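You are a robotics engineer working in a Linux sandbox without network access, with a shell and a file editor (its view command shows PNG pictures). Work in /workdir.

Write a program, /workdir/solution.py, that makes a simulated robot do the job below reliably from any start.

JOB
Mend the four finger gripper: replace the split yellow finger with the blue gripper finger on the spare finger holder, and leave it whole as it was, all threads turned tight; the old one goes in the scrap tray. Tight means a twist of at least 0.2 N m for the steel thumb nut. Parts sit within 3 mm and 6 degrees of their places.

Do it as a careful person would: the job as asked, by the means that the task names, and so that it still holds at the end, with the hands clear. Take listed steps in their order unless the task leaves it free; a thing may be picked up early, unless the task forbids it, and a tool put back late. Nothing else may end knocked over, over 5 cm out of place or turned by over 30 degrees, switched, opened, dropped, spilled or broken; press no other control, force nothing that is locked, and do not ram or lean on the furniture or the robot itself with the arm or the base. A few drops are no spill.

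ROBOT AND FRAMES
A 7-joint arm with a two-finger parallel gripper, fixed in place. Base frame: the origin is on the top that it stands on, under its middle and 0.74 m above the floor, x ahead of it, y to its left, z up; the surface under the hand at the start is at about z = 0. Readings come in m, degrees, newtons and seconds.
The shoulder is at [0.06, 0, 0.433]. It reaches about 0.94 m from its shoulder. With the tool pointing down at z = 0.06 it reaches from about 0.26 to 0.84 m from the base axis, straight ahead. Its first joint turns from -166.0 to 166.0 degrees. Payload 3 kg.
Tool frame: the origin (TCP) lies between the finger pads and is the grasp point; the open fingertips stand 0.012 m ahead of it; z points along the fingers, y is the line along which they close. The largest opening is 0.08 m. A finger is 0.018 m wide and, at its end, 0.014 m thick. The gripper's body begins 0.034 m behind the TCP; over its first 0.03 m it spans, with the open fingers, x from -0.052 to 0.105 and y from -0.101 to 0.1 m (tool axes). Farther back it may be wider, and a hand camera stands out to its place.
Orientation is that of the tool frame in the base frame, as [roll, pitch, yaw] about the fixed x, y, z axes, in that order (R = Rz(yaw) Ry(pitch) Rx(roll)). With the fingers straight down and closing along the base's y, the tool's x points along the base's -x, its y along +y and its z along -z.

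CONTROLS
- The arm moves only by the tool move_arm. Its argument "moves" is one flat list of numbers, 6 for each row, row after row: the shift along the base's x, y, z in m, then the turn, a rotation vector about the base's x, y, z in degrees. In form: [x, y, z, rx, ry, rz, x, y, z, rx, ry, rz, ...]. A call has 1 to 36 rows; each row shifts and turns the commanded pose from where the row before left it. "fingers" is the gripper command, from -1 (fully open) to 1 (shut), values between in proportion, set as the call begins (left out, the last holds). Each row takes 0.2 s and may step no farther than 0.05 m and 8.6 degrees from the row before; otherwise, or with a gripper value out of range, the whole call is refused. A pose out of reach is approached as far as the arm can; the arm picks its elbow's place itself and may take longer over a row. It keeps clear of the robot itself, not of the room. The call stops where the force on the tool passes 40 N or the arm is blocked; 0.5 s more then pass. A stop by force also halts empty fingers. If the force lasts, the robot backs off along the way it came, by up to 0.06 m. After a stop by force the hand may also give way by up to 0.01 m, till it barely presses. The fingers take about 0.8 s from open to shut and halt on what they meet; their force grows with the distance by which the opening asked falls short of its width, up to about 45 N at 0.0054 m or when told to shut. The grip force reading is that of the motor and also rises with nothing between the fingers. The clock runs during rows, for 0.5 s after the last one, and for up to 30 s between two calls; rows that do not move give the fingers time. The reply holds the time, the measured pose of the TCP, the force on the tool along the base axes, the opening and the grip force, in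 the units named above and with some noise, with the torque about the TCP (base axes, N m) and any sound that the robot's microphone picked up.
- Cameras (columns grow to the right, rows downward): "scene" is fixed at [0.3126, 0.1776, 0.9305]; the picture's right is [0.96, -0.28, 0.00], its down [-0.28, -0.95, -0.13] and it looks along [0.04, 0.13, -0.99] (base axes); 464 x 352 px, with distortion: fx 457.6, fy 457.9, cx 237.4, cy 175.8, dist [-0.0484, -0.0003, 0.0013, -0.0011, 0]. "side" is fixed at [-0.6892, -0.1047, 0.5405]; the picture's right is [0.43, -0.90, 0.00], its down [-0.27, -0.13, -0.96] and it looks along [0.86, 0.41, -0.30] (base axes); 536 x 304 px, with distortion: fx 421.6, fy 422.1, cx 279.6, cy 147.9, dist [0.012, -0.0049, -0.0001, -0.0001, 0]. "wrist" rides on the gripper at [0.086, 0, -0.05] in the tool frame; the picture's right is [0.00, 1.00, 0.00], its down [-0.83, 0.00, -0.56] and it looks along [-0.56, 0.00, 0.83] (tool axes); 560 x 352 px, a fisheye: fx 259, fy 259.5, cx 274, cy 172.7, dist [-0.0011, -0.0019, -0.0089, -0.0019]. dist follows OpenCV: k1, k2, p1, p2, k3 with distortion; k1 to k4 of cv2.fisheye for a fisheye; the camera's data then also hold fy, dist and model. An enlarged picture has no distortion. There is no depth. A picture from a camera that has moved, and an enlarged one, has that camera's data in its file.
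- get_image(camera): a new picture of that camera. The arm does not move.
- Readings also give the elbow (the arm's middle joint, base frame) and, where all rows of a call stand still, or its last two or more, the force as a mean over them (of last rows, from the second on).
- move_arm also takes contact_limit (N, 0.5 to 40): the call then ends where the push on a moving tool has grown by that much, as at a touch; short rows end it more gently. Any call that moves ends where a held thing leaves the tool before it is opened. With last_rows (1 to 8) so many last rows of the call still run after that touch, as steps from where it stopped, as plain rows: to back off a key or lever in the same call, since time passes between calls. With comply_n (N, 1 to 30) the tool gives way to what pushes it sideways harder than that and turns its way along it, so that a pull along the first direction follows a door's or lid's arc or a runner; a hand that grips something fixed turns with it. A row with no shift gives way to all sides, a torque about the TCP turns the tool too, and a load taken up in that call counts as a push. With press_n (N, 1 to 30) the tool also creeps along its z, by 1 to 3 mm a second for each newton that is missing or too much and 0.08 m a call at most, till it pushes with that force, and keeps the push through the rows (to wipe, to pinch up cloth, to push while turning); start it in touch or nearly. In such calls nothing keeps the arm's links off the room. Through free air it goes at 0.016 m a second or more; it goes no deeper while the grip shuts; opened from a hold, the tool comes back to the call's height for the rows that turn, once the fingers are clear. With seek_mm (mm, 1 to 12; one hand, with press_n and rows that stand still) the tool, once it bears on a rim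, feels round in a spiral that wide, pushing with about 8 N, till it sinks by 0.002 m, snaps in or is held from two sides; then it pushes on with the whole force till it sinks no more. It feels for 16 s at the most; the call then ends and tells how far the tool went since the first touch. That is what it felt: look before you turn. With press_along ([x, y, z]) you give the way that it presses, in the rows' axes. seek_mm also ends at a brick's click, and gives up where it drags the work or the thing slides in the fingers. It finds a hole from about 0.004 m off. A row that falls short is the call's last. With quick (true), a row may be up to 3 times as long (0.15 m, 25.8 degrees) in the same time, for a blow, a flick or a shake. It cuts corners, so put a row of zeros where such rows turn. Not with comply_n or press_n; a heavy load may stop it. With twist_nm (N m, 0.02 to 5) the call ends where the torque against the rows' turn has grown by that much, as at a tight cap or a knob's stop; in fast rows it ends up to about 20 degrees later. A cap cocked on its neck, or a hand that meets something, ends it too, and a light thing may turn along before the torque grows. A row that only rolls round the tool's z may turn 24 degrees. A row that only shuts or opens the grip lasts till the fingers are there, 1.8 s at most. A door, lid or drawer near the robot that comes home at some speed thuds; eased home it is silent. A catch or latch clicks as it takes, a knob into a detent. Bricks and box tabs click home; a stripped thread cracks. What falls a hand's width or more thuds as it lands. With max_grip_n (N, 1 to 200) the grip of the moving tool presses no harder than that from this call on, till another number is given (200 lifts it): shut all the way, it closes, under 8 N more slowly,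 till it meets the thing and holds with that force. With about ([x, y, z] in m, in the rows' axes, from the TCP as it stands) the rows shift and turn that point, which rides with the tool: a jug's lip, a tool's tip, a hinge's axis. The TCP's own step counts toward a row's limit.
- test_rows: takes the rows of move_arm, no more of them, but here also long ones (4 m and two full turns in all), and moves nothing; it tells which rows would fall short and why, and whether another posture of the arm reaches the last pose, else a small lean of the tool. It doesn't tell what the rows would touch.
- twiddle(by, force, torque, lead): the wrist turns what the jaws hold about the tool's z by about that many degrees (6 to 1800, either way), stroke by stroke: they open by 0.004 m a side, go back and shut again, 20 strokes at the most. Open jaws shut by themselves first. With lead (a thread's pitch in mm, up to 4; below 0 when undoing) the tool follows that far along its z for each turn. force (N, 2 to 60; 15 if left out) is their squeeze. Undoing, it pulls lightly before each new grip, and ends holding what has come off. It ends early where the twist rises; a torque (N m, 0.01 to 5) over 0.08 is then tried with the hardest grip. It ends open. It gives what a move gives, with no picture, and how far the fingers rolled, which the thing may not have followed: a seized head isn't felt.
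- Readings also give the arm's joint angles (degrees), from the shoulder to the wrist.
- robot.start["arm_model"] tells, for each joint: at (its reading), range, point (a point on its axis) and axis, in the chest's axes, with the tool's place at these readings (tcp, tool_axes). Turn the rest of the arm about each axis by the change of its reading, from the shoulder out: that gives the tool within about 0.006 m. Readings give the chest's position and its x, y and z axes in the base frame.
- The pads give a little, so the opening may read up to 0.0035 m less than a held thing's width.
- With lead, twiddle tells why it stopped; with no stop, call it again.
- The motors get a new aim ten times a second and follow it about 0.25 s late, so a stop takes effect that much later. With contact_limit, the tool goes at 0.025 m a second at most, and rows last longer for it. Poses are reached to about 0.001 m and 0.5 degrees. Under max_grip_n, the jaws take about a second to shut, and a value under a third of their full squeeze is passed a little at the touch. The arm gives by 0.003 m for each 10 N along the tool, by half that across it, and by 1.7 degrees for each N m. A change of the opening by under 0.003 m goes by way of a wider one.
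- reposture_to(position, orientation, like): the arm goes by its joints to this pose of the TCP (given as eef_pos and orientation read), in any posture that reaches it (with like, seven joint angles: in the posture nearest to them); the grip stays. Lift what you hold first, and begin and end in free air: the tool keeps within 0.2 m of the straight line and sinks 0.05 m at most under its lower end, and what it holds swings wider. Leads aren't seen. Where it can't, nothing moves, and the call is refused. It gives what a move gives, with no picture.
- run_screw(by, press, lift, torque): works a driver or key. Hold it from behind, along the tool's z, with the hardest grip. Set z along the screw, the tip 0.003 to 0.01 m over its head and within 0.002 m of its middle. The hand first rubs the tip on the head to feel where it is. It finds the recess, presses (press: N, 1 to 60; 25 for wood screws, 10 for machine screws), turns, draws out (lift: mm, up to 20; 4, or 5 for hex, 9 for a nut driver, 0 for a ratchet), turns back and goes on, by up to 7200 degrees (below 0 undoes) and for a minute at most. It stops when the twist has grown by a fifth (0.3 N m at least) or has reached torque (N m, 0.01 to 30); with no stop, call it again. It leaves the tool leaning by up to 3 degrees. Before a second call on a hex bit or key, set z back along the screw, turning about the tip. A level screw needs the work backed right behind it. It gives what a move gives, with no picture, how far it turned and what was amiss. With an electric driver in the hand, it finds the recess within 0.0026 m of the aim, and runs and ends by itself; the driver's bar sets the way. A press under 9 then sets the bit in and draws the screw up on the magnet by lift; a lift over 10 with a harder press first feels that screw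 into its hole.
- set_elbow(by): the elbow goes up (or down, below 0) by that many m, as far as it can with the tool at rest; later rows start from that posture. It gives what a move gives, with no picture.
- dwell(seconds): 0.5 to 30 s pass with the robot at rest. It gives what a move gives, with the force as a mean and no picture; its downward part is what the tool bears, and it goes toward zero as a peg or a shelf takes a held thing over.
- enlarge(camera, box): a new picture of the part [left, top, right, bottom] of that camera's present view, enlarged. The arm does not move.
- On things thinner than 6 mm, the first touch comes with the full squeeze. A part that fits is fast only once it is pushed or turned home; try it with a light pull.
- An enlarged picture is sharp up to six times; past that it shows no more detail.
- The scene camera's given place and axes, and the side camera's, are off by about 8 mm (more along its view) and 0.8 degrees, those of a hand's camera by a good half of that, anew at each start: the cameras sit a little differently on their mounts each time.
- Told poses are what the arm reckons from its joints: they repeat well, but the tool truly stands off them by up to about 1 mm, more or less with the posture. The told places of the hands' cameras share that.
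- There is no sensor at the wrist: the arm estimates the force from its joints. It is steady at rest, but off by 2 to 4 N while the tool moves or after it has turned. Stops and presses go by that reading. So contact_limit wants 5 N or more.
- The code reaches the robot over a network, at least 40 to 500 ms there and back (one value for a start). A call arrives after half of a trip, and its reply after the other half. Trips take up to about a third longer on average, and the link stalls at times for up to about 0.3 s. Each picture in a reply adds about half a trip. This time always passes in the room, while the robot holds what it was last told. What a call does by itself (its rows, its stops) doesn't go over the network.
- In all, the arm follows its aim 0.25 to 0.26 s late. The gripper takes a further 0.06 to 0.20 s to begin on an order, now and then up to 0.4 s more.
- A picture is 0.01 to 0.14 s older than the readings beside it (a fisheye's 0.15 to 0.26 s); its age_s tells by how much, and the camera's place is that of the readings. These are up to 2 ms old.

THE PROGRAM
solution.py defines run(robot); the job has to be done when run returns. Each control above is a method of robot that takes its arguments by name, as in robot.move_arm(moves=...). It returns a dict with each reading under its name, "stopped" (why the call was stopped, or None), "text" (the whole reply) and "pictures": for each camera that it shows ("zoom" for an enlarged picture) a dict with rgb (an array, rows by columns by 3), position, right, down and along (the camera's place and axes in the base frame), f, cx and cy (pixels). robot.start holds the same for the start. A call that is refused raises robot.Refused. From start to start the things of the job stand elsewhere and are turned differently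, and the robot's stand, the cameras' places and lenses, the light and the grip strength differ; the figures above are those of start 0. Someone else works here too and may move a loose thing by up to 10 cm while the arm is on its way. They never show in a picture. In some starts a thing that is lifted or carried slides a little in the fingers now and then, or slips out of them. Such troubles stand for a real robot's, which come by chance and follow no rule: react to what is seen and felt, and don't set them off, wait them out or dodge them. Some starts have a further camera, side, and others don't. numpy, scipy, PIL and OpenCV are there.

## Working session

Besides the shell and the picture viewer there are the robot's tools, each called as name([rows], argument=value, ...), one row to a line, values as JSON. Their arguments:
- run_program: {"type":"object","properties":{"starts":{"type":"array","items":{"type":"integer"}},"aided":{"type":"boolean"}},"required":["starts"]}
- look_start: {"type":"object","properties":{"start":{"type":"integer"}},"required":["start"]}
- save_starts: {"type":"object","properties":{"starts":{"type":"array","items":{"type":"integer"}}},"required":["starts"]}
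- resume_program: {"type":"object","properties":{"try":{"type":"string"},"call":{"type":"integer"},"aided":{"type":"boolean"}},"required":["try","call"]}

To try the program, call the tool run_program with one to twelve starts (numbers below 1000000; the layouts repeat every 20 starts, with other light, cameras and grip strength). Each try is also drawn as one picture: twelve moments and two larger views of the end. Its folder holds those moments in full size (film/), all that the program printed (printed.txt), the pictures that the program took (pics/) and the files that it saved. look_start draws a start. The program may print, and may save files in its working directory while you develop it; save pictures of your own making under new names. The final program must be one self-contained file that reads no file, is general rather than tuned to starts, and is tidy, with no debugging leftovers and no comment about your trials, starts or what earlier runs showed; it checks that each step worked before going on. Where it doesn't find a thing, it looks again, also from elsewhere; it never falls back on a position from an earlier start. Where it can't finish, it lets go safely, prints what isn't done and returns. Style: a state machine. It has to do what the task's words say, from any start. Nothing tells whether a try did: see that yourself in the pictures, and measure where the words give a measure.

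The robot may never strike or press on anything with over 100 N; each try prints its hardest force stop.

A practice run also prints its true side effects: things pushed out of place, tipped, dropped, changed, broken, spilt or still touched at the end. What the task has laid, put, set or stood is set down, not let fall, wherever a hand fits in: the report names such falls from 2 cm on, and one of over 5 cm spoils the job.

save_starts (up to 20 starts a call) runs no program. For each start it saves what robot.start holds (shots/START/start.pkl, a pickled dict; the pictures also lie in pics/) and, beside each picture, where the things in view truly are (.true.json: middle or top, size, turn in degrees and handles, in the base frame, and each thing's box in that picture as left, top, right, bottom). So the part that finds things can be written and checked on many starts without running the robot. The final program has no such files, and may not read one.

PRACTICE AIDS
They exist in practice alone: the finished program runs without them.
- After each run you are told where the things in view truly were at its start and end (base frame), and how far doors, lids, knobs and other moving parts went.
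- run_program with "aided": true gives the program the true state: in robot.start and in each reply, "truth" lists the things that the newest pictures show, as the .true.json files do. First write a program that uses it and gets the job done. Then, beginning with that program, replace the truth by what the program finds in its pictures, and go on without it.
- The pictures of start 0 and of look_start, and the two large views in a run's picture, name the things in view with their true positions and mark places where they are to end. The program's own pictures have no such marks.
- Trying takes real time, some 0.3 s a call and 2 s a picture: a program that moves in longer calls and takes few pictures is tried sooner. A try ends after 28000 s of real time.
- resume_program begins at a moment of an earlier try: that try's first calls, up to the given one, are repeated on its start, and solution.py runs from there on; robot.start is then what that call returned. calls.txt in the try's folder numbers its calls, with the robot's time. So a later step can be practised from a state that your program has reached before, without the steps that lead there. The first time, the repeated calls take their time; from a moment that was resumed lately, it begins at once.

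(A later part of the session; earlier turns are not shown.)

```bash
cd /workdir && cat src/65_eyes.py src/70_plans.py
```

```text
# ---------------------------------------------------------------- seeing the parts

class Eyes:
    """Keeps the places of the parts up to date, with the wrist camera."""

    def __init__(self, arm, pilot):
        self.arm, self.pilot = arm, pilot
        self.base = self.table_shade = self.map = None

    def overview(self, point, turn=0.0):
        """A wide view from high above the point, or from the nearest place that the arm reaches."""
        outward = point[:2] - SHOULDER
        point = np.r_[SHOULDER + unit(outward) * np.clip(np.linalg.norm(outward), 0.33, 0.62), 0]
        self.pilot.go([(abs(extra) / 90, self.arm.facing(point, heading(-outward) + turn + extra, 25, 0.45), ())
                       for extra in (0, 40, -40, 90, -90, 180)])
        return self.arm.look()

    def find_base(self):
        """Rough pose of the gripper and its split finger's slot, as the wrist camera sees them from above."""
        robot = self.arm.robot
        views = [View(picture) for picture in robot.start["pictures"].values()]
        for azimuth in (0, 60, -60, 120, -120, None):
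            score, base, _ = max(map(find_gripper, views), key=HEAD)
            if score > 0.55:
                view = self.overview(base[:3, 3])
                score, base, split = find_gripper(view)
                if score > 0.7:
                    return base, split, view
            if azimuth is not None:
                views = [self.overview(apply(yawed(azimuth), (0.5, 0, 0))), View(robot.get_image(camera="scene")["pictures"]["scene"])]
        raise Trouble("the gripper to be mended is nowhere to be seen")

    def map_bench(self, base, first):
        """Finds the table's shade, its bare places and the leaflet."""
        views = [first] + [self.overview(apply(base, (x, y, 0)), turn) for x, y, turn in
                           ((0.16, 0.08, -25), (0.1, -0.05, 20), (-0.12, -0.04, 0), (-0.1, 0.1, -25))]
        ring = apply(base, level(np.vstack([circle(radius, count=90) for radius in (0.12, 0.14, 0.16)]), 0))
        shades = np.vstack([sample(view.shades, view.project(ring)) for view in views])
        company = (np.linalg.norm(shades[:, None] - shades[None], axis=2) < 0.04)
        self.table_shade = np.median(shades[company[company.sum(1).argmax()]], 0)
        self.map = TableMap(base)
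        for view in views:
            self.map.add(view, colours(view, self.table_shade)["table"])
        self.pilot.leaflet = self.map.leaflet()
        return views

    def calibrate(self, base, group):
        """Exact pose of the gripper, and with it the true mount of the wrist camera, from views of the group all round."""
        views, centre = [], apply(base, (0, 0, 0.08))
        for lean in (35, 0, 20, 5):
            self.pilot.go_to_see(centre, 0.22, (lean,), views)
            views.append(self.arm.look())
        for _ in range(3):
            base = reconcile(group, base, views)
            if min(fit(group, base, [view], (0.0001, 0.0001, 0, 0, 0, 0))[1] for view in views) > 0.62:
                self.base, self.arm.mount = base, inverse(self.arm.tool) @ views[-1].frame
                return
        raise Trouble("the gripper does not look as it should")

    def riders(self, view):
        """The jaws and what they hold."""
        return view.screens + ([(self.pilot.held.shape, self.arm.tool @ self.pilot.grasp)] if self.pilot.held else [])

    def matcher(self, view, part):
        """The part's colour in the view, leaving out where something else may hide it or be taken for it."""
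        masks, scale = colours(view, self.table_shade), view.scale(self.base[:3, 3] + BODY_Z * UP)
        known = [other for other in self.pilot.parts if other is not part and other is not self.pilot.held and not other.lost]
        alike = [(other.shape, other.place) for other in known if other.shape in (part.shape, FINGER)
                 or other.kind.colour == part.kind.colour and other.kind is not RETAINER]
        colour, skip = masks[part.kind.colour], view.paint(alike + self.riders(view), 1 + 0.002 * scale)
        if part.kind.colour == "blue":
            skip |= view.paint([(PORT, self.base)], 2)
        if part.kind.colour == "plain":
            plate = view.paint([(PLATE, other.place) for other in known if other.kind is RETAINER])
            skip |= (view.paint([(BODY, self.base)], 2) | ~self.map.top(view)) & ~plate
            skip |= grown(plate, 2) & grown(~plate, 2) | grown(masks["red"], 2) & ~masks["red"]
            colour = np.where(plate, (colour | masks["table"]) & highlights(view, 0.035 * scale), colour)
        return Match(view, part.shape, colour, skip)

    def watch(self, view):
        """Marks those loose parts as lost in whose place the view shows bare table. True if all are still there."""
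        table = colours(view, self.table_shade)["table"] & ~view.paint(self.riders(view), 3)
        self.map.add(view, table)
        for part in self.pilot.parts:
            if not part.lost and part is not self.pilot.held and part.shape.bottom(part.place) < 0.02:
                if view.shows(view.project(part.shape.middle(part.place)), 10):
                    inside = ~grown(~view.paint(coloured(part.shape, part.place)), 2)
                    part.lost = inside.sum() > 20 and table[inside].mean() > 0.35
        return not self.pilot.missing()

    def resting(self, part, pixels):
        """All poses in which the part could rest with its middle at these pixels, each in its view."""
        places = []
        for support, (rest, period) in product((0.0, TRAY_FLOOR, 0.008, BODY_Z, 0.08), part.kind.rests):
            height = support + part.shape.middle(rest)[2] - part.shape.bottom(rest)
            middle = np.mean([view.spot(pixel, height) for view, pixel in pixels], 0)
            if abs(self.support_under(part, middle) - support) < 0.002 and STAND.gap(middle[None]) > 0:
                turned = [yawed(yaw) @ rest for yaw in np.arange(0, max(period, 1), 15)]
                places += [pose(middle - part.shape.middle(rest)) @ rest for rest in turned]
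        return places

    def support_under(self, part, point):
        """Height of what lies beneath the point."""
        tops = [0.0]
        for shape, place in self.pilot.things(part):
            top = {BODY: BODY_Z, PLATE: 0.004, TRAY: TRAY_FLOOR}.get(shape)
            if top and shape.gap(np.r_[apply(inverse(place), point)[:2], top - 0.001][None]) < 0:
                tops.append(place[2, 3] + top)
        return max(tops)

    def sightings(self, view, part):
        """Points at which the view shows a patch like the part, the likeliest first."""
        match, found = self.matcher(view, part), []
        mask = ndimage.binary_opening(match.colour & match.judged) & view.shows(np.dstack(np.indices(view.size[::-1])[::-1]))
        for pixel, area in blobs(mask, 12)[:30]:
            point = view.spot(pixel, 0.02)
            size = np.sqrt(area) / view.scale(point) / np.linalg.norm(np.subtract(*part.shape.extent))
            if 0.12 < size < 1 and np.linalg.norm(point[:2] - SHOULDER) < 0.85 and apply(inverse(self.pilot.leaflet), point)[1] > -0.01:
                score, place = max(((match(place), place) for place in self.resting(part, [(view, pixel)])), key=HEAD, default=(0, None))
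                if score > 0.25:
                    found.append(((0 if part.place is None else apart(place, part.place)) - score, part.shape.middle(place)))
        return [point for _, point in sorted(found, key=HEAD)]

    def examine(self, part, point):
        """Looks at the point from two sides. True if the part lies there, in whatever way; its place is then known."""
        size, views = np.linalg.norm(np.subtract(*part.shape.extent)) / 2, []
        for _ in range(2):
            self.pilot.go_to_see(point, 0.17 + size, (0, 20), views, part)
            views.append(self.arm.look(point[None], 1.2 * size + 0.025))
        score, place = self.recognise(part, point, views)
        if score > 1.0:
            part.place, part.lost = place, False
        return not part.lost

    def guesses(self, part, point, matches):
        """Poses that the part may have near the point: resting in any way on its patch, or on the way to its seat."""
        pixels = []
        for match in matches:
            patches = blobs(ndimage.binary_opening(match.colour & match.judged, iterations=2), 30)[:4]
            if patches:
                near = match.view.project(point)
                pixels.append((match.view, max(patches, key=lambda patch: np.sqrt(patch[1]) - np.linalg.norm(patch[0] - near))[0]))
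        guesses = self.resting(part, pixels) if pixels else []
        if part.seat is not None and np.linalg.norm(point[:2] - part.seat[:2, 3]) < 0.04:
            for rise, pitch in product(np.arange(0, part.kind.entry, 0.005), (0,) if part.round else (0, -6, 6, -12, 12)):
                guesses.append(raised(part.seat, rise) @ pose(turn=(0, pitch, 0)))
        return guesses

    def recognise(self, part, point, views):
        """Score (up to 2) and pose of the best match of the part's colour and edges in the views."""
        matches = [self.matcher(view, part) for view in views]

        def colour_score(place):
            return np.mean([match(place) for match in matches])

        scored = sorted(((colour_score(place), place) for place in self.guesses(part, point, matches)), key=lambda entry: -entry[0])
        scored = [(score, place) for score, place in scored if score > max(0.15, scored[0][0] - 0.35)]
        stances = [[place for _, place in scored if round(tilt_of(place) / 90) == stance][:7] for stance in range(3)]
        best = (0.0, None)
        for place in sum(stances, []):
            place = climb(colour_score, place, 0.003, 0)[1]
            loose = 6 if part.shape.bottom(place) > 0.02 else 1.5
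            place, support = fit([(part.shape, SAME)], place, views, (0.003, 0.003, 0.0005 * loose, loose, loose, 9), self.pilot.things(part))
            best = max(best, (support + colour_score(place), place), key=HEAD)
        return best

    def confirm(self, part, views=None):
        """Checks a part near its known place, by a close look unless views are given. True if it is there; the place is then corrected."""
        views = views or [self.arm.look(apply(part.place, part.shape.vertices), 0.015)]
        doubt = (0.003, 0.003, 0, 0, 0, 4)
        if part.mounted:
            doubt = (0.0005, 0.0005, 0.003, 0.3, 0.3, 0) if part.round else (0.001, 0.001, 0.002, 1, 1, 2)
        place, support = fit([(part.shape, SAME)], part.place, views, doubt, self.pilot.things(part))
        match = max(self.matcher(view, part)(place) for view in views)
        part.lost = support < 0.35 or support + match < 0.9
        if not part.lost:
            part.place = place
            if part.mounted and part.seated and abs(place[2, 3] - part.seat[2, 3]) < 0.0018:
                part.place = pose(views[0].spot(views[0].project(place[:3, 3]), part.seat[2, 3]) - place[:3, 3]) @ levelled(place)
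        return not part.lost

    def look_at_hand(self, *places):
        """A close look at the held part, and at these other places for it."""
        outlines = [apply(place, self.pilot.held.shape.vertices) for place in (self.arm.tool @ self.pilot.grasp, *places)]
        return self.arm.look(np.vstack(outlines), 0.012)

    def locate_in_hand(self, view):
        """The pose of the held part in the jaws."""
        part, grasp, tool = self.pilot.held, self.pilot.grasp, self.arm.tool
        screens = [(shape, inverse(tool) @ place) for shape, place in self.pilot.things()]
        for doubt, enough in (((0.002, 0.0007, 0.002, 1.5, 4, 2), 0.6), ((0.005, 0.001, 0.006, 3, 14, 4), 0.45)):
            shift, support = fit([(part.shape, grasp)], SAME, [view.relative_to(tool)], doubt, screens)
            if support > enough:
                slide, turn = difference(grasp, shift @ grasp)
                return pose(slide) @ grasp if part.round and np.linalg.norm(turn) < 3.5 else shift @ grasp
        part.lost = True
        raise Trouble(f"the {part.name} does not sit in the jaws as it should")

    def moved_in_hand(self):
        """Whether the held part has slid or turned in the jaws; its pose there is then corrected."""
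        grasp = self.locate_in_hand(self.look_at_hand())
        slide, turn = difference(self.pilot.grasp, grasp)
        if moved := np.linalg.norm(slide) > 0.0015 or np.linalg.norm(turn) > 1.3:
            self.pilot.grasp = grasp
        return moved

    def seat_offset(self, view):
        """By how much this view shows the held part's seat off its known place."""
        part, whole = self.pilot.held, self.pilot.fixtures + [(other.shape, other.seat) for other in self.pilot.parts]
        guides = {FINGER: (BODY,), SPACER: (STUD, PLATE), NUT: (STUD, SPACER)}[part.shape]
        group = [(shape, inverse(part.seat) @ place) for shape, place in whole if shape in guides]
        screens = [(shape, place) for shape, place in self.pilot.things() if shape not in guides] + self.riders(view)
        seat, support = fit(group, part.seat, [view], (0.002, 0.002, 0.0007, 0, 0, 0.7), screens)
        if support < 0.4:
            raise Trouble(f"the seat of the {part.name} does not look as it should")
        return (seat - part.seat)[:3, 3] * (1, 1, 0)


# ---------------------------------------------------------------- choosing grips and places

SLACK = 0.014     # by how much the jaws open wider than a part
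SWEEP = 34.0      # degrees that the hand turns a nut to either side


def tip_depth(lean):
    """How far the jaws reach below the grasp point."""
    return 0.012 * np.cos(np.radians(lean)) + 0.009 * abs(np.sin(np.radians(lean)))


class Planner:
    """Lists ways to grip a part and to put it down, each with a cost, the cheapest first."""

    def __init__(self, pilot, eyes, tray):
        self.pilot, self.eyes, self.tray = pilot, eyes, tray
        self.kept = None        # place on the table that is kept free for the plate

    def keep_room_for(self, plate):
        for _, tool, width in self.grips(plate, False):
            grasp = inverse(tool) @ plate.place
            for _, place in islice(self.on_table(plate, tool, grasp, width), 20):
                put = place @ inverse(grasp)
                if len(self.pilot.postures_for(raised(put, 0.12), [put])):
                    self.kept = place
                    return

    def inward(self, part):
        """The hand's yaw at a stud: with the camera over the gripper, the palm leans clear of its fingers."""
        return heading(self.eyes.base[:3, 3] - part.seat[:3, 3])

    def above(self, tool, load, least):
        """The pose over `tool`, at least `least` higher, at which hand and load are above all loose parts."""
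        lowest = min(points[:, 2].min() for points in self.pilot.hand(tool, 0))
        if load:
            sag = DROOP * apart(tool, tool @ load[1]) * 1.5
            least, lowest = least + sag, min(lowest, load[0].shape.bottom(tool @ load[1]) - sag)
        return raised(tool, max(least, LOW + 0.004 - lowest))

    def sweep(self, part, tool):
        """The poses that the hand goes through if it turns the part here."""
        at_stud = part.kind is THUMB_NUT and apart(tool, part.seat) < 0.015
        return [tool, spun(tool, SWEEP), spun(tool, -SWEEP), tool] if at_stud else [tool]

    def tightness(self, part, tool, width, *but):
        """The tightest of the hand's poses when it works on the part here; None if there is no room."""
        if part is self.pilot.held:
            tool = raised(tool, 0.003)      # if it has slid in the jaws, they may touch down just before it does
        tight = self.pilot.tightness(tool, width + SLACK, *but)
        for step in along(self.sweep(part, tool)[:3], 1, 5) if tight is not None else ():
            if self.pilot.gap(self.pilot.hand(step, 0)[0], *but) < 0.0035:
                return None
        return tight

    def grips(self, part, to_turn_over):
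        """Cost, tool pose and width of each free grip on the part."""
        place, options = part.place, []
        cloud = apply(place, part.shape.cloud(0.005))
        usual = self.inward(part) if part.round else heading(SHOULDER - place[:2, 3])
        for point, closing, width, cost in part.kind.holds:
            centre = apply(place, point)
            bottom = cloud[np.linalg.norm(cloud[:, :2] - centre[:2], axis=1) < 0.02, 2].min()
            if closing is None and abs(place[2, 2]) > 0.8:
                yaws = usual + np.arange(0, 360, 180 if part.mounted else 22.5)
            else:
                line = unit(np.cross(place[:3, 2], UP)) if closing is None else place[:3, :3] @ closing
                yaws = heading(line) + np.array((90, -90) if abs(line[2]) < 0.4 else ())
            for yaw, lean in product(yaws, (-26, -15, 35, 46) if to_turn_over else (part.kind.lean, part.kind.lean + 10, 38, 0, -part.kind.lean)):
                tool = hand_pose((*centre[:2], max(centre[2] + part.kind.rise * (not to_turn_over), bottom + 0.0012 + tip_depth(lean))), yaw, lean)
                behind = not to_turn_over and (part.shape.middle(place) - centre)[:2] @ tool[:2, 0] < -0.03
                awkward = 0 if to_turn_over else abs(abs(lean) - part.kind.lean) / 15 + 0.5 * (lean < 0) + 2 * behind
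                options.append((cost + awkward + abs(wrap(yaw - usual)) / 120, tool, width))
        for cost, tool, width in sorted(options, key=HEAD):
            tight = self.tightness(part, tool, width, part if to_turn_over else None)
            if tight is not None and len(self.pilot.postures_for(self.above(tool, None, 0.05), self.sweep(part, tool))):
                yield cost + tight, tool, width

    def with_room(self, part, grasp, width, options, gap):
        """Those of the options (cost, place) at which the part keeps `gap` from other things and the hand has room."""
        for cost, place in sorted(options, key=HEAD):
            if gap and self.pilot.gap(apply(raised(place, 0.005), part.shape.cloud(0.005)), part) < gap:
                continue
            if (tight := self.tightness(part, place @ inverse(grasp), width, part)) is not None:
                yield cost + tight, place

    def on_seat(self, part, tool, grasp, width):
        if tilt_of(tool @ grasp) > 30:
            return []
        options = [(0.0, part.seat)]
        if part.round:
            turn = self.inward(part) - heading((part.seat @ inverse(grasp))[:3, 0])
            options = [(extra / 180, spun(part.seat, turn + extra)) for extra in (0, 180)]
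        return self.with_room(part, grasp, width, options, 0)

    def in_tray(self, part, tool, grasp, width):
        options, held = [], tool @ grasp
        for spin in range(-180, 180, 30):
            place = spun(levelled(held) if tilt_of(held) < 30 else held, spin)
            place = pose(self.tray.place[:3, 3] - part.shape.middle(place)) @ place
            options.append((abs(spin) / 90, raised(place, TRAY_FLOOR - part.shape.bottom(place))))
        return self.with_room(part, grasp, width, options, 0.004)

    def on_table(self, part, tool, grasp, width):
        """Places on the bare table near by. A part that lies wrongly comes to rest one quarter turn nearer to upright."""
        held = tool @ grasp
        rest = self.turned_over(part, tool, grasp, width) if tilt_of(held) > 30 else levelled(held)
        if rest is None:
            return []
        if tilt_of(held) <= 30:
            rest = raised(rest, -part.shape.bottom(rest))
        steps = np.arange(-0.4, 0.41, 0.02)
        spots = apply(self.eyes.base, [(x, y, 0) for x in steps for y in steps])
        costs = 7 * np.linalg.norm(spots[:, :2] - held[:2, 3], axis=1)
        costs += 12 * np.maximum(0, 0.12 - np.linalg.norm(spots - self.tray.place[:3, 3], axis=1))
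        if part.shape is FINGER:
            costs += 30 * np.maximum(0, 0.18 - np.linalg.norm(spots - self.eyes.base[:3, 3], axis=1))
        if part.kind is not RETAINER:
            costs += 8 * np.maximum(0, apply(inverse(self.pilot.leaflet), spots)[:, 1] - 0.12)      # away from the table's edge
            if self.kept is not None:
                beside = (np.abs(apply(inverse(self.kept), spots)[:, :2]) - (0.102, 0.045)).max(1)
                costs += np.interp(beside, (0.035, 0.04, 0.1), (5, 1, 0))
        options = []
        for spin in (0, 30, -30, 60, -60, 90, -90):
            place = pose((*-rest[:2, 3], 0)) @ spun(rest, spin)
            room = self.eyes.map.room(apply(place, part.shape.vertices[::3]) + spots[:, None]).min(1)
            reach = np.linalg.norm(spots[:, :2] + (place @ inverse(grasp))[:2, 3] - SHOULDER, axis=1)
            total = costs + abs(spin) / 90 + 30 * np.maximum(0, 0.05 - room) + 15 * np.maximum(0, np.abs(reach - 0.5) - 0.12)
            options += [(total[i], pose(spots[i]) @ place) for i in np.flatnonzero((room > 0.012) & (np.abs(reach - 0.52) < 0.24))]
        return self.with_room(part, grasp, width, options, 0.02)

    def turned_over(self, part, tool, grasp, width):
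        """The pose just over the table from which the part, let go, settles a quarter turn nearer to upright."""
        wanted = 90 if tilt_of(tool @ grasp) > 135 else 0
        lean = np.degrees(np.arctan2(tool[2, 0], -tool[2, 2]))
        options = []
        for new_lean in range(-60, 81, 2):
            turned = tool @ pose(turn=(0, new_lean - lean, 0))
            short = abs(tilt_of(turned @ grasp) - wanted)
            palm, tips = self.pilot.hand(turned, width + SLACK)
            bottom = part.shape.bottom(turned @ grasp)
            floor = min(bottom, palm[:, 2].min() - 0.0035, tips[:, 2].min() - 0.001)
            if short < (3 if part.shape is FINGER else 20 if wanted == 0 else 14) and bottom - floor < 0.007:
                options.append((short + 1500 * (bottom - floor), raised(turned @ grasp, -floor)))
        return min(options, key=HEAD, default=(0, None))[1]
```

```bash
cd /workdir && cat src/80_job.py
```

```text
# ---------------------------------------------------------------- the job

THREAD = 0.0075                     # length over which a nut runs on its stud
LEAD = 0.00125 * 2 * SWEEP / 360    # how far it runs in one stroke
STEP = 0.005                        # how far a part slides in its guides between two looks
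NUDGES = [(0, 0), (0, 0.0008), (0, -0.0008), (0.0008, 0), (-0.0008, 0), (0, 0), *circle(0.0014, count=8), *circle(0.0023, count=12)]
GENTLE = 20.0                       # N with which the jaws meet a nut that cannot give way
TRIES = 20                          # searches for and grips on one part
TWIST = 0.45                        # N m; the reading is rough, so this is well over the 0.2 N m that are asked


class Job:
    """The state machine. Each state is a method that returns the next one."""

    def __init__(self, robot):
        self.arm = Arm(robot)
        self.pilot = Pilot(self.arm, robot.start)
        self.eyes = Eyes(self.arm, self.pilot)
        self.tray = Part("scrap tray", SCRAP_TRAY, lost=True)
        self.planner = Planner(self.pilot, self.eyes, self.tray)
        self.parts, self.views = [], []     # the gripper's parts in the order of assembly; wide views not yet out of date
        self.scrap = self.due = self.part = self.width = self.target = None
        self.setbacks = 0
        self.shaken = self.inspected = False    # since the last inspection: something has fallen; nothing has been touched

    def run(self, state):
        while state:
            try:
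                state = state()
            except Exception as trouble:
                print(f"{state.__name__}: {trouble}")
                if isinstance(trouble, Slipped):
                    self.forget_held()
                    self.shaken = True
                self.setbacks += 1
                state = None if state == self.give_up else self.recover if self.setbacks < 25 else self.give_up

    def done(self, part):
        if part.lost or part is self.pilot.held:
            return False
        if part is self.scrap:
            inside = apply(inverse(self.tray.place) @ part.place, part.shape.vertices)
            return (np.abs(inside[:, :2]) < (0.074, 0.054)).all() and inside[:, 2].min() < 0.01
        return part.seated and (part.tight or part.kind is not THUMB_NUT)

    def blinded(self):
        """The plate, when it is held, covers the camera's view."""
        return self.pilot.held is not None and self.pilot.held.kind is RETAINER

    def forget_held(self):
        if part := self.pilot.held:
            part.place, part.lost, self.pilot.held = self.arm.tool @ self.pilot.grasp, True, None

    def landings(self, part, tool, grasp, width):
        """Cost and pose of the places where the part could go next, and the state that puts it there."""
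        if part is self.scrap:
            yield from ((cost, place, self.set_down) for cost, place in self.planner.in_tray(part, tool, grasp, width))
        elif part is self.due and not part.lost:
            yield from ((cost, place, self.insert) for cost, place in self.planner.on_seat(part, tool, grasp, width))
        yield from ((cost + 3, place, self.set_down) for cost, place in self.planner.on_table(part, tool, grasp, width))

    def headroom(self, part, place):
        """How far the part has to rise from this place to be free."""
        over_seat = apart(place, part.seat) < 0.015 and place[2, 3] > 0.05
        return max(0.015, part.seat[2, 3] + part.kind.entry + 0.012 - place[2, 3]) if over_seat else 0.015

    # States

    def survey(self):
        """Finds the gripper, the leaflet behind it and the bare table."""
        self.pilot.fixtures, self.pilot.parts, self.pilot.leaflet = [(STAND, SAME)], [], None
        base, split, view = self.eyes.find_base()
        self.views = self.eyes.map_bench(base, view)
        near, far = sorted(STUDS, key=lambda stud: np.linalg.norm(apply(base, (*stud, 0))[:2] - SHOULDER))
        self.scrap = Part("split yellow finger", YELLOW_FINGER, 0, slot_pose(split))
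        spare = Part("spare blue finger", BLUE_FINGER, 0, slot_pose(split), lost=True)
        parts = [self.scrap, spare, *(Part("blue finger", BLUE_FINGER, 0, slot_pose(slot)) for slot in SLOTS if slot != split),
                 Part("retainer plate", RETAINER, 1, pose((0, 0, PLATE_Z))),
                 Part("far spacer", RED_SPACER, 2, pose((*far, SPACER_Z))), Part("near spacer", RED_SPACER, 2, pose((*near, SPACER_Z))),
                 Part("near thumb nut", THUMB_NUT, 3, pose((*near, NUT_Z)), threaded=True),
                 Part("far thumb nut", THUMB_NUT, 3, pose((*far, NUT_Z)), threaded=True)]
        group = [(BODY, SAME)] + [(part.shape, part.seat) for part in parts if part is not spare]
        self.pilot.fixtures = [(STAND, SAME)] + [(shape, base @ place) for shape, place in group]
        self.eyes.calibrate(base, group)
        base = self.eyes.base
        for part in parts:
            part.seat = base @ part.seat
            part.place = None if part.lost else part.seat.copy()
        self.pilot.fixtures = [(STAND, SAME), (BODY, base)] + [(STUD, base @ pose((*stud, 0))) for stud in STUDS]
        self.parts, self.pilot.parts = parts, [self.tray, *parts]
        return self.choose

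    def choose(self):
        """Decides what comes next: the lowest part that is not in order, or first whatever holds it down."""
        if self.pilot.missing() and not self.blinded():
            return self.search
        self.views = []
        if self.planner.kept is None:
            self.planner.keep_room_for(next(part for part in self.parts if part.kind is RETAINER))
        self.due = next((part for part in self.parts if not self.done(part)), None)
        if self.pilot.held:
            return self.carry
        if self.shaken or self.due is None:
            return self.finish if self.inspected and not self.shaken else self.inspect
        self.inspected = False
        covered = self.due.mounted or self.due is not self.scrap
        self.part = next((part for part in self.parts[::-1] if covered and part.layer > self.due.layer and part.mounted), self.due)
        self.part.tries += 1
        return self.reach if self.part.tries < TRIES else self.give_up

    def search(self):
        """Looks for a lost part, first where it was and then all round."""
        part = self.pilot.missing()[0]
        part.tries += 1
        centre = (self.eyes.base if part.place is None else part.place)[:3, 3]
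        tour = [(centre, 0), (centre, 60), *((apply(self.eyes.base, (*offset, 0)), 0) for offset in circle(0.2, count=6))]
        tried = []
        for stop in [*self.views, *tour] if part.tries < TRIES else ():
            view = stop if isinstance(stop, View) else self.eyes.overview(*stop)
            points = ([part.shape.middle(part.seat)] if part.mounted else []) + self.eyes.sightings(view, part)[:3]
            for point in points:
                if sum(np.linalg.norm(point - other) < 0.02 for other in tried) < 2:
                    tried.append(point)
                    if self.eyes.examine(part, point):
                        return self.choose
        print(f"The {part.name} is nowhere to be found.")
        return self.give_up

    def reach(self):
        """Takes the open jaws round the part, by a grip from which it can also be put where it has to go."""
        part, planner, choices = self.part, self.planner, []
        to_turn_over = tilt_of(part.place) > 30 and part is not self.scrap
        for cost, tool, width in islice(planner.grips(part, to_turn_over), 24 if to_turn_over else 5):
            grasp = inverse(tool) @ part.place
            lifted = planner.above(tool, (part, grasp), self.headroom(part, part.place))
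            hover, here = planner.above(tool, None, 0.05), [*planner.sweep(part, tool), lifted]
            for rank, (extra, place, _) in enumerate(islice(self.landings(part, tool, grasp, width), 3)):
                put = place @ inverse(grasp)
                top = max(lifted[2, 3], planner.above(put, (part, grasp), self.headroom(part, place))[2, 3])
                there = [*arc(at_height(tool, top), at_height(put, top), 0), *planner.sweep(part, put)]
                choices.append((cost + extra, hover, here + there, grasp, width))
                if rank == 0:
                    choices.append((cost + extra + 1.5, hover, here, grasp, width))
        *_, grasp, self.width = self.pilot.go(choices)
        self.arm.spread(self.width + SLACK)
        if not self.eyes.watch(self.arm.look()):
            return self.choose
        for _ in range(1 if part.mounted else 2):       # a loose part may be moved until the last moment
            if not self.eyes.confirm(part):
                return self.choose
            tool = self.gripping(part, grasp)
            self.arm.follow([at_height(tool, self.arm.tool[2, 3]), raised(tool, 0.032)])
        if not self.arm.feel(tool[2, 3], 0.003):
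            part.lost = True
            raise Trouble(f"the jaws met something on their way round the {part.name}")
        if part.kind is THUMB_NUT and part.mounted and part is self.due and not part.tight:
            return self.tighten
        return self.loosen if part.threaded else self.lift

    def gripping(self, part, grasp):
        """The tool's pose for the grip on the part as it is now seen, with the jaws' closing line level."""
        tool, hover = part.place @ inverse(grasp), self.arm.aim
        turn = 0 if part.round and abs(part.place[2, 2]) > 0.8 else wrap(heading(tool[:3, 1]) - heading(hover[:3, 1]))
        return pose(tool[:3, 3] - hover[:3, 3]) @ spun(hover, turn)

    def stroke(self, middle, way, **limits):
        """Turns the nut by one stroke, anticlockwise for way 1. True if a limit ended the stroke."""
        self.arm.move(spun(middle, -way * SWEEP), wait=1, fingers=1 - (self.width + 0.009) / 0.04)
        self.arm.move(wait=1, fingers=1.0, max_grip_n=GENTLE)
        stopped = self.arm.move(spun(middle, way * SWEEP), wait=1, max_grip_n=self.part.kind.squeeze, **limits)
        if abs(self.arm.opening - self.width) > 0.004:
            self.part.lost = True
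            raise Trouble(f"the {self.part.name} is not between the jaws")
        return stopped

    def cramped(self, middle):
        """Whether the arm's posture, which creeps from stroke to stroke, leaves too little room for another."""
        return self.pilot.ease(self.arm.joints[None], [self.arm.tool, *self.planner.sweep(self.part, middle)])[0] < 1

    def follows_pull(self):
        """Whether the gripped nut follows a light pull. If it doesn't, the hand lets up again."""
        start, z = self.arm.aim, self.arm.tool[2, 3]
        self.arm.move(raised(start, 0.0025), raised(start, 0.0025))
        if self.arm.tool[2, 3] - z > 0.0015:
            return True
        self.arm.move(start)
        return False

    def loosen(self):
        """Undoes a nut until it comes off the end of its stud."""
        nut, middle, start = self.part, self.arm.aim, self.part.place
        nut.tight, left = False, nut.seat[2, 3] + THREAD - start[2, 3]
        for rise in np.arange(1, 70) * LEAD:
            self.stroke(raised(middle, min(rise, left)), 1)
            nut.place = raised(start, min(rise, left))
            if rise > left - 0.0005 and self.follows_pull():
                nut.threaded, nut.place = False, raised(start, self.arm.tool[2, 3] - middle[2, 3])
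                return self.lift
            if self.cramped(middle):
                return self.release
        nut.lost = True
        raise Trouble(f"the {nut.name} does not come loose")

    def lift(self):
        """Grips the part and draws it straight up until it is free."""
        part, arm = self.part, self.arm
        arm.shut(part.kind.squeeze)
        if abs(arm.opening - self.width) > 0.004:
            part.lost = True
            raise Trouble(f"the {part.name} is not between the jaws")
        gripped, seated = arm.tool, part.seated
        self.pilot.held, self.pilot.grasp = part, inverse(gripped) @ part.place
        top = part.place[2, 3] + self.headroom(part, part.place)
        if part.kind is RETAINER and part.mounted:
            freed = self.slide(at_height(levelled(part.place), part.seat[2, 3]), top - part.seat[2, 3], 2 * STEP)
        else:
            freed = arm.feel(gripped[2, 3] + top - part.place[2, 3], 0.004, limit=10)
        if not freed:
            arm.feel(gripped[2, 3], 0.002)
            part.threaded = part.kind is THUMB_NUT and part.mounted
            self.forget_held()
            raise Trouble(f"the {part.name} does not come free")
        if part.kind is RETAINER and seated:
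            self.pilot.grasp = self.eyes.locate_in_hand(self.eyes.look_at_hand())
            offset = apply(gripped @ self.pilot.grasp @ inverse(part.seat), gripped[:3, 3]) - gripped[:3, 3]
            part.seat[:2, 3] += np.clip(offset[:2] / 2, -0.0007, 0.0007)
        return self.carry

    def carry(self):
        """Takes the held part over its next place, and checks that all is as expected there."""
        part, arm, pilot, choices = self.pilot.held, self.arm, self.pilot, []
        for cost, place, state in islice(self.landings(part, arm.tool, pilot.grasp, self.width), 12):
            put = place @ inverse(pilot.grasp)
            choices.append((cost, self.planner.above(put, pilot.load, self.headroom(part, place) + 0.005), self.planner.sweep(part, put), place, state))
        *_, self.target, state = pilot.go(choices)
        if abs(arm.opening - self.width) > 0.005:
            raise Slipped(f"the {part.name} is no longer between the jaws")
        if state == self.set_down and not self.blinded():
            if not self.eyes.watch(arm.look()) or part is self.scrap and not self.eyes.confirm(self.tray):
                return self.choose
        return state

    def set_down(self):
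        """Lowers the held part until the table or the tray takes it."""
        part, arm = self.pilot.held, self.arm
        if not part.lost:
            self.pilot.grasp = self.eyes.locate_in_hand(self.eyes.look_at_hand())
        put = self.target @ inverse(self.pilot.grasp)
        hovers = part is not self.scrap and (part.shape.bottom(self.target) > 0.001 or tilt_of(self.target) > 2)
        arm.follow([at_height(put, arm.tool[2, 3]), raised(put, 0.1 if part.lost else 0.03)])
        if arm.feel(put[2, 3] + 0.004, 0.003) and arm.feel(put[2, 3] - 0.006 * (not hovers), 0.001) and not hovers:
            raise Trouble(f"nothing takes the weight of the {part.name}")
        if arm.tool[2, 3] > put[2, 3] + (0.02 if part.lost else 0.005):
            self.eyes.map.block(part.shape.middle(self.target))
            raise Trouble(f"something is in the way of the {part.name}")
        part.place, part.lost = self.target, hovers or part.lost
        return self.release

    def slide(self, line, end, step):
        """Moves the held part, kept level, up or down to the height `end` over the pose `line`. True if it gets there.

        Where the part catches, it backs off and tries again a little to the side. The plate turns in the jaws
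        before a catch can be felt, so it is looked at after each step.
        """
        part, arm, pilot = self.pilot.held, self.arm, self.pilot
        way, nudges = np.sign(step), list(NUDGES)
        height, caught_at = self.extreme(line, 1), None
        while nudges and way * (end - height) > 0:
            put = line @ inverse(pilot.grasp)
            if way < 0 and self.planner.tightness(part, put, self.width, part) is None:
                return False
            put = pose(line[:3, :2] @ nudges[0]) @ put
            shift, turn = difference(arm.aim, raised(put, height))
            if np.linalg.norm(shift) > 0.0003 or np.linalg.norm(turn) > 0.15:
                arm.move(at_height(arm.aim, put[2, 3] + height), raised(put, height), contact_limit=15)
            free = arm.feel(put[2, 3] + height + step, abs(step) / 4 + 1e-6, 6 if way < 0 else 10)
            turned = part.kind is RETAINER and self.eyes.moved_in_hand()
            if not turned and (free or way * (arm.tool[2, 3] - put[2, 3] - end) > 0):
                height += step
                if height > part.kind.entry + 0.001:
                    arm.trim()
                if caught_at is not None and way * (height - caught_at) > 0.003:
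                    line, nudges, caught_at = pose(line[:3, :2] @ nudges[0]) @ line, list(NUDGES), None
            else:
                caught_at, nudges = self.extreme(line, -way), nudges[1:]
                height = caught_at - way * 0.002
        return bool(nudges)

    def extreme(self, line, way):
        """By how much the held part's highest (way 1) or lowest point is higher than at the pose `line`."""
        now, there = (way * apply(place, self.pilot.held.shape.vertices)[:, 2] for place in (self.arm.tool @ self.pilot.grasp, line))
        return way * (now.max() - there.max())

    def insert(self):
        """Lowers the held part to its seat, or a nut to the start of its thread."""
        part, arm = self.pilot.held, self.arm
        view = self.eyes.look_at_hand(part.seat)
        self.pilot.grasp = self.eyes.locate_in_hand(view)
        line = self.target if self.blinded() else pose(self.eyes.seat_offset(view)) @ self.target
        put, rest = line @ inverse(self.pilot.grasp), THREAD * (part.kind is THUMB_NUT)
        arm.follow([at_height(put, arm.tool[2, 3]), raised(put, part.kind.entry + 0.012)])
        if not self.slide(line, rest + 0.0028, -STEP):
            raise Trouble(f"the {part.name} does not go in")
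        arm.feel(arm.tool[2, 3] - 0.006, 0.001)
        if abs(self.extreme(self.target, -1) - rest) > 0.003:
            raise Trouble(f"the {part.name} does not come to rest on its seat")
        part.place = raised(self.target, rest)
        return self.tighten if part.kind is THUMB_NUT else self.release

    def tighten(self):
        """Runs a nut down its stud, and on until it has withstood the twist three times.

        Weak jaws slip on the nut before the full twist is reached, so less is asked with each further stroke.
        """
        nut, arm = self.part, self.arm
        middle, start, left, firm = arm.aim, nut.place, nut.place[2, 3] - nut.seat[2, 3], 0
        if self.pilot.held:
            arm.move(spun(middle, -SWEEP))
        self.pilot.held = None
        for count in range(1, int(left / LEAD) + 20):
            drop, beyond = min(count * LEAD, left), count - left / LEAD
            twist = float(np.interp(beyond, (4, 12), (TWIST, 0.3)))
            firm += self.stroke(raised(middle, -drop), -1, twist_nm=twist, swing=4.3 if beyond > -2 else 8.51) and beyond > -1
            nut.threaded, nut.place = True, raised(start, -drop)
            if count == 3 and beyond < -8 and self.follows_pull():
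                nut.threaded, self.pilot.held, self.pilot.grasp = False, nut, inverse(middle) @ start
                raise Trouble(f"the {nut.name} does not take to its thread")
            if firm == 3:
                nut.place, nut.tight = nut.seat.copy(), True
                return self.release
            if count > 3 and not firm and self.cramped(middle):
                return self.release
        nut.lost = True
        raise Trouble(f"the {nut.name} does not get tight")

    def release(self):
        """Lets go, rises and looks whether the part stands as it should."""
        part, arm = self.part, self.arm
        self.pilot.held = None
        arm.spread(self.width + SLACK)
        if not arm.feel(arm.tool[2, 3] + 0.03, 0.004, limit=8):
            raise Trouble("the hand is caught")
        arm.follow([self.planner.above(arm.tool, None, 0.03)])
        if not part.lost:
            self.eyes.confirm(part)
        return self.choose

    def recover(self):
        """Backs straight out after a setback."""
        arm = self.arm
        if not self.pilot.held:
            arm.spread(max(arm.opening, (self.width or 0) + SLACK))
        arm.feel(max(arm.tool[2, 3] + 0.01, 0.21), 0.004, limit=12)
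        return self.choose if self.parts else self.survey

    def inspect(self):
        """Looks over the gripper from two sides, and into the tray."""
        views = []
        for _ in range(2):
            self.pilot.go_to_see(apply(self.eyes.base, (0, 0, 0.1)), 0.22, (10, 30), views)
            views.append(self.arm.look())
            self.eyes.watch(views[-1])
        for part in self.parts:
            if part.mounted and not part.round:
                self.eyes.confirm(part, views)
        if self.due is None and not self.scrap.lost:
            self.pilot.go_to_see(self.scrap.shape.middle(self.scrap.place), 0.26, (10, 30), thing=self.scrap)
            self.eyes.confirm(self.tray)
            self.eyes.confirm(self.scrap)
        self.shaken, self.inspected = False, True
        return self.choose

    def finish(self):
        self.arm.follow([at_height(self.arm.tool, max(self.arm.tool[2, 3], 0.28))])
        print("Done: the spare finger is in, both nuts are tight and the split finger is in the scrap tray.")

    def give_up(self):
        """Puts down what is held, clears the hand and tells what is left."""
        arm, left = self.arm, [part.name for part in self.parts if not self.done(part)]
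        print("Not done:", ", ".join(left) if left else "the last inspection" if self.parts else "the whole job")
        self.due = None
        if self.pilot.held:
            with suppress(Trouble, arm.robot.Refused):
                self.carry()
            with suppress(Trouble):
                arm.feel(0.0, 0.002)
            arm.spread(self.width + SLACK)
        arm.feel(max(arm.tool[2, 3] + 0.01, 0.28), 0.004, limit=12)


def run(robot):
    job = Job(robot)
    job.run(job.survey)
```

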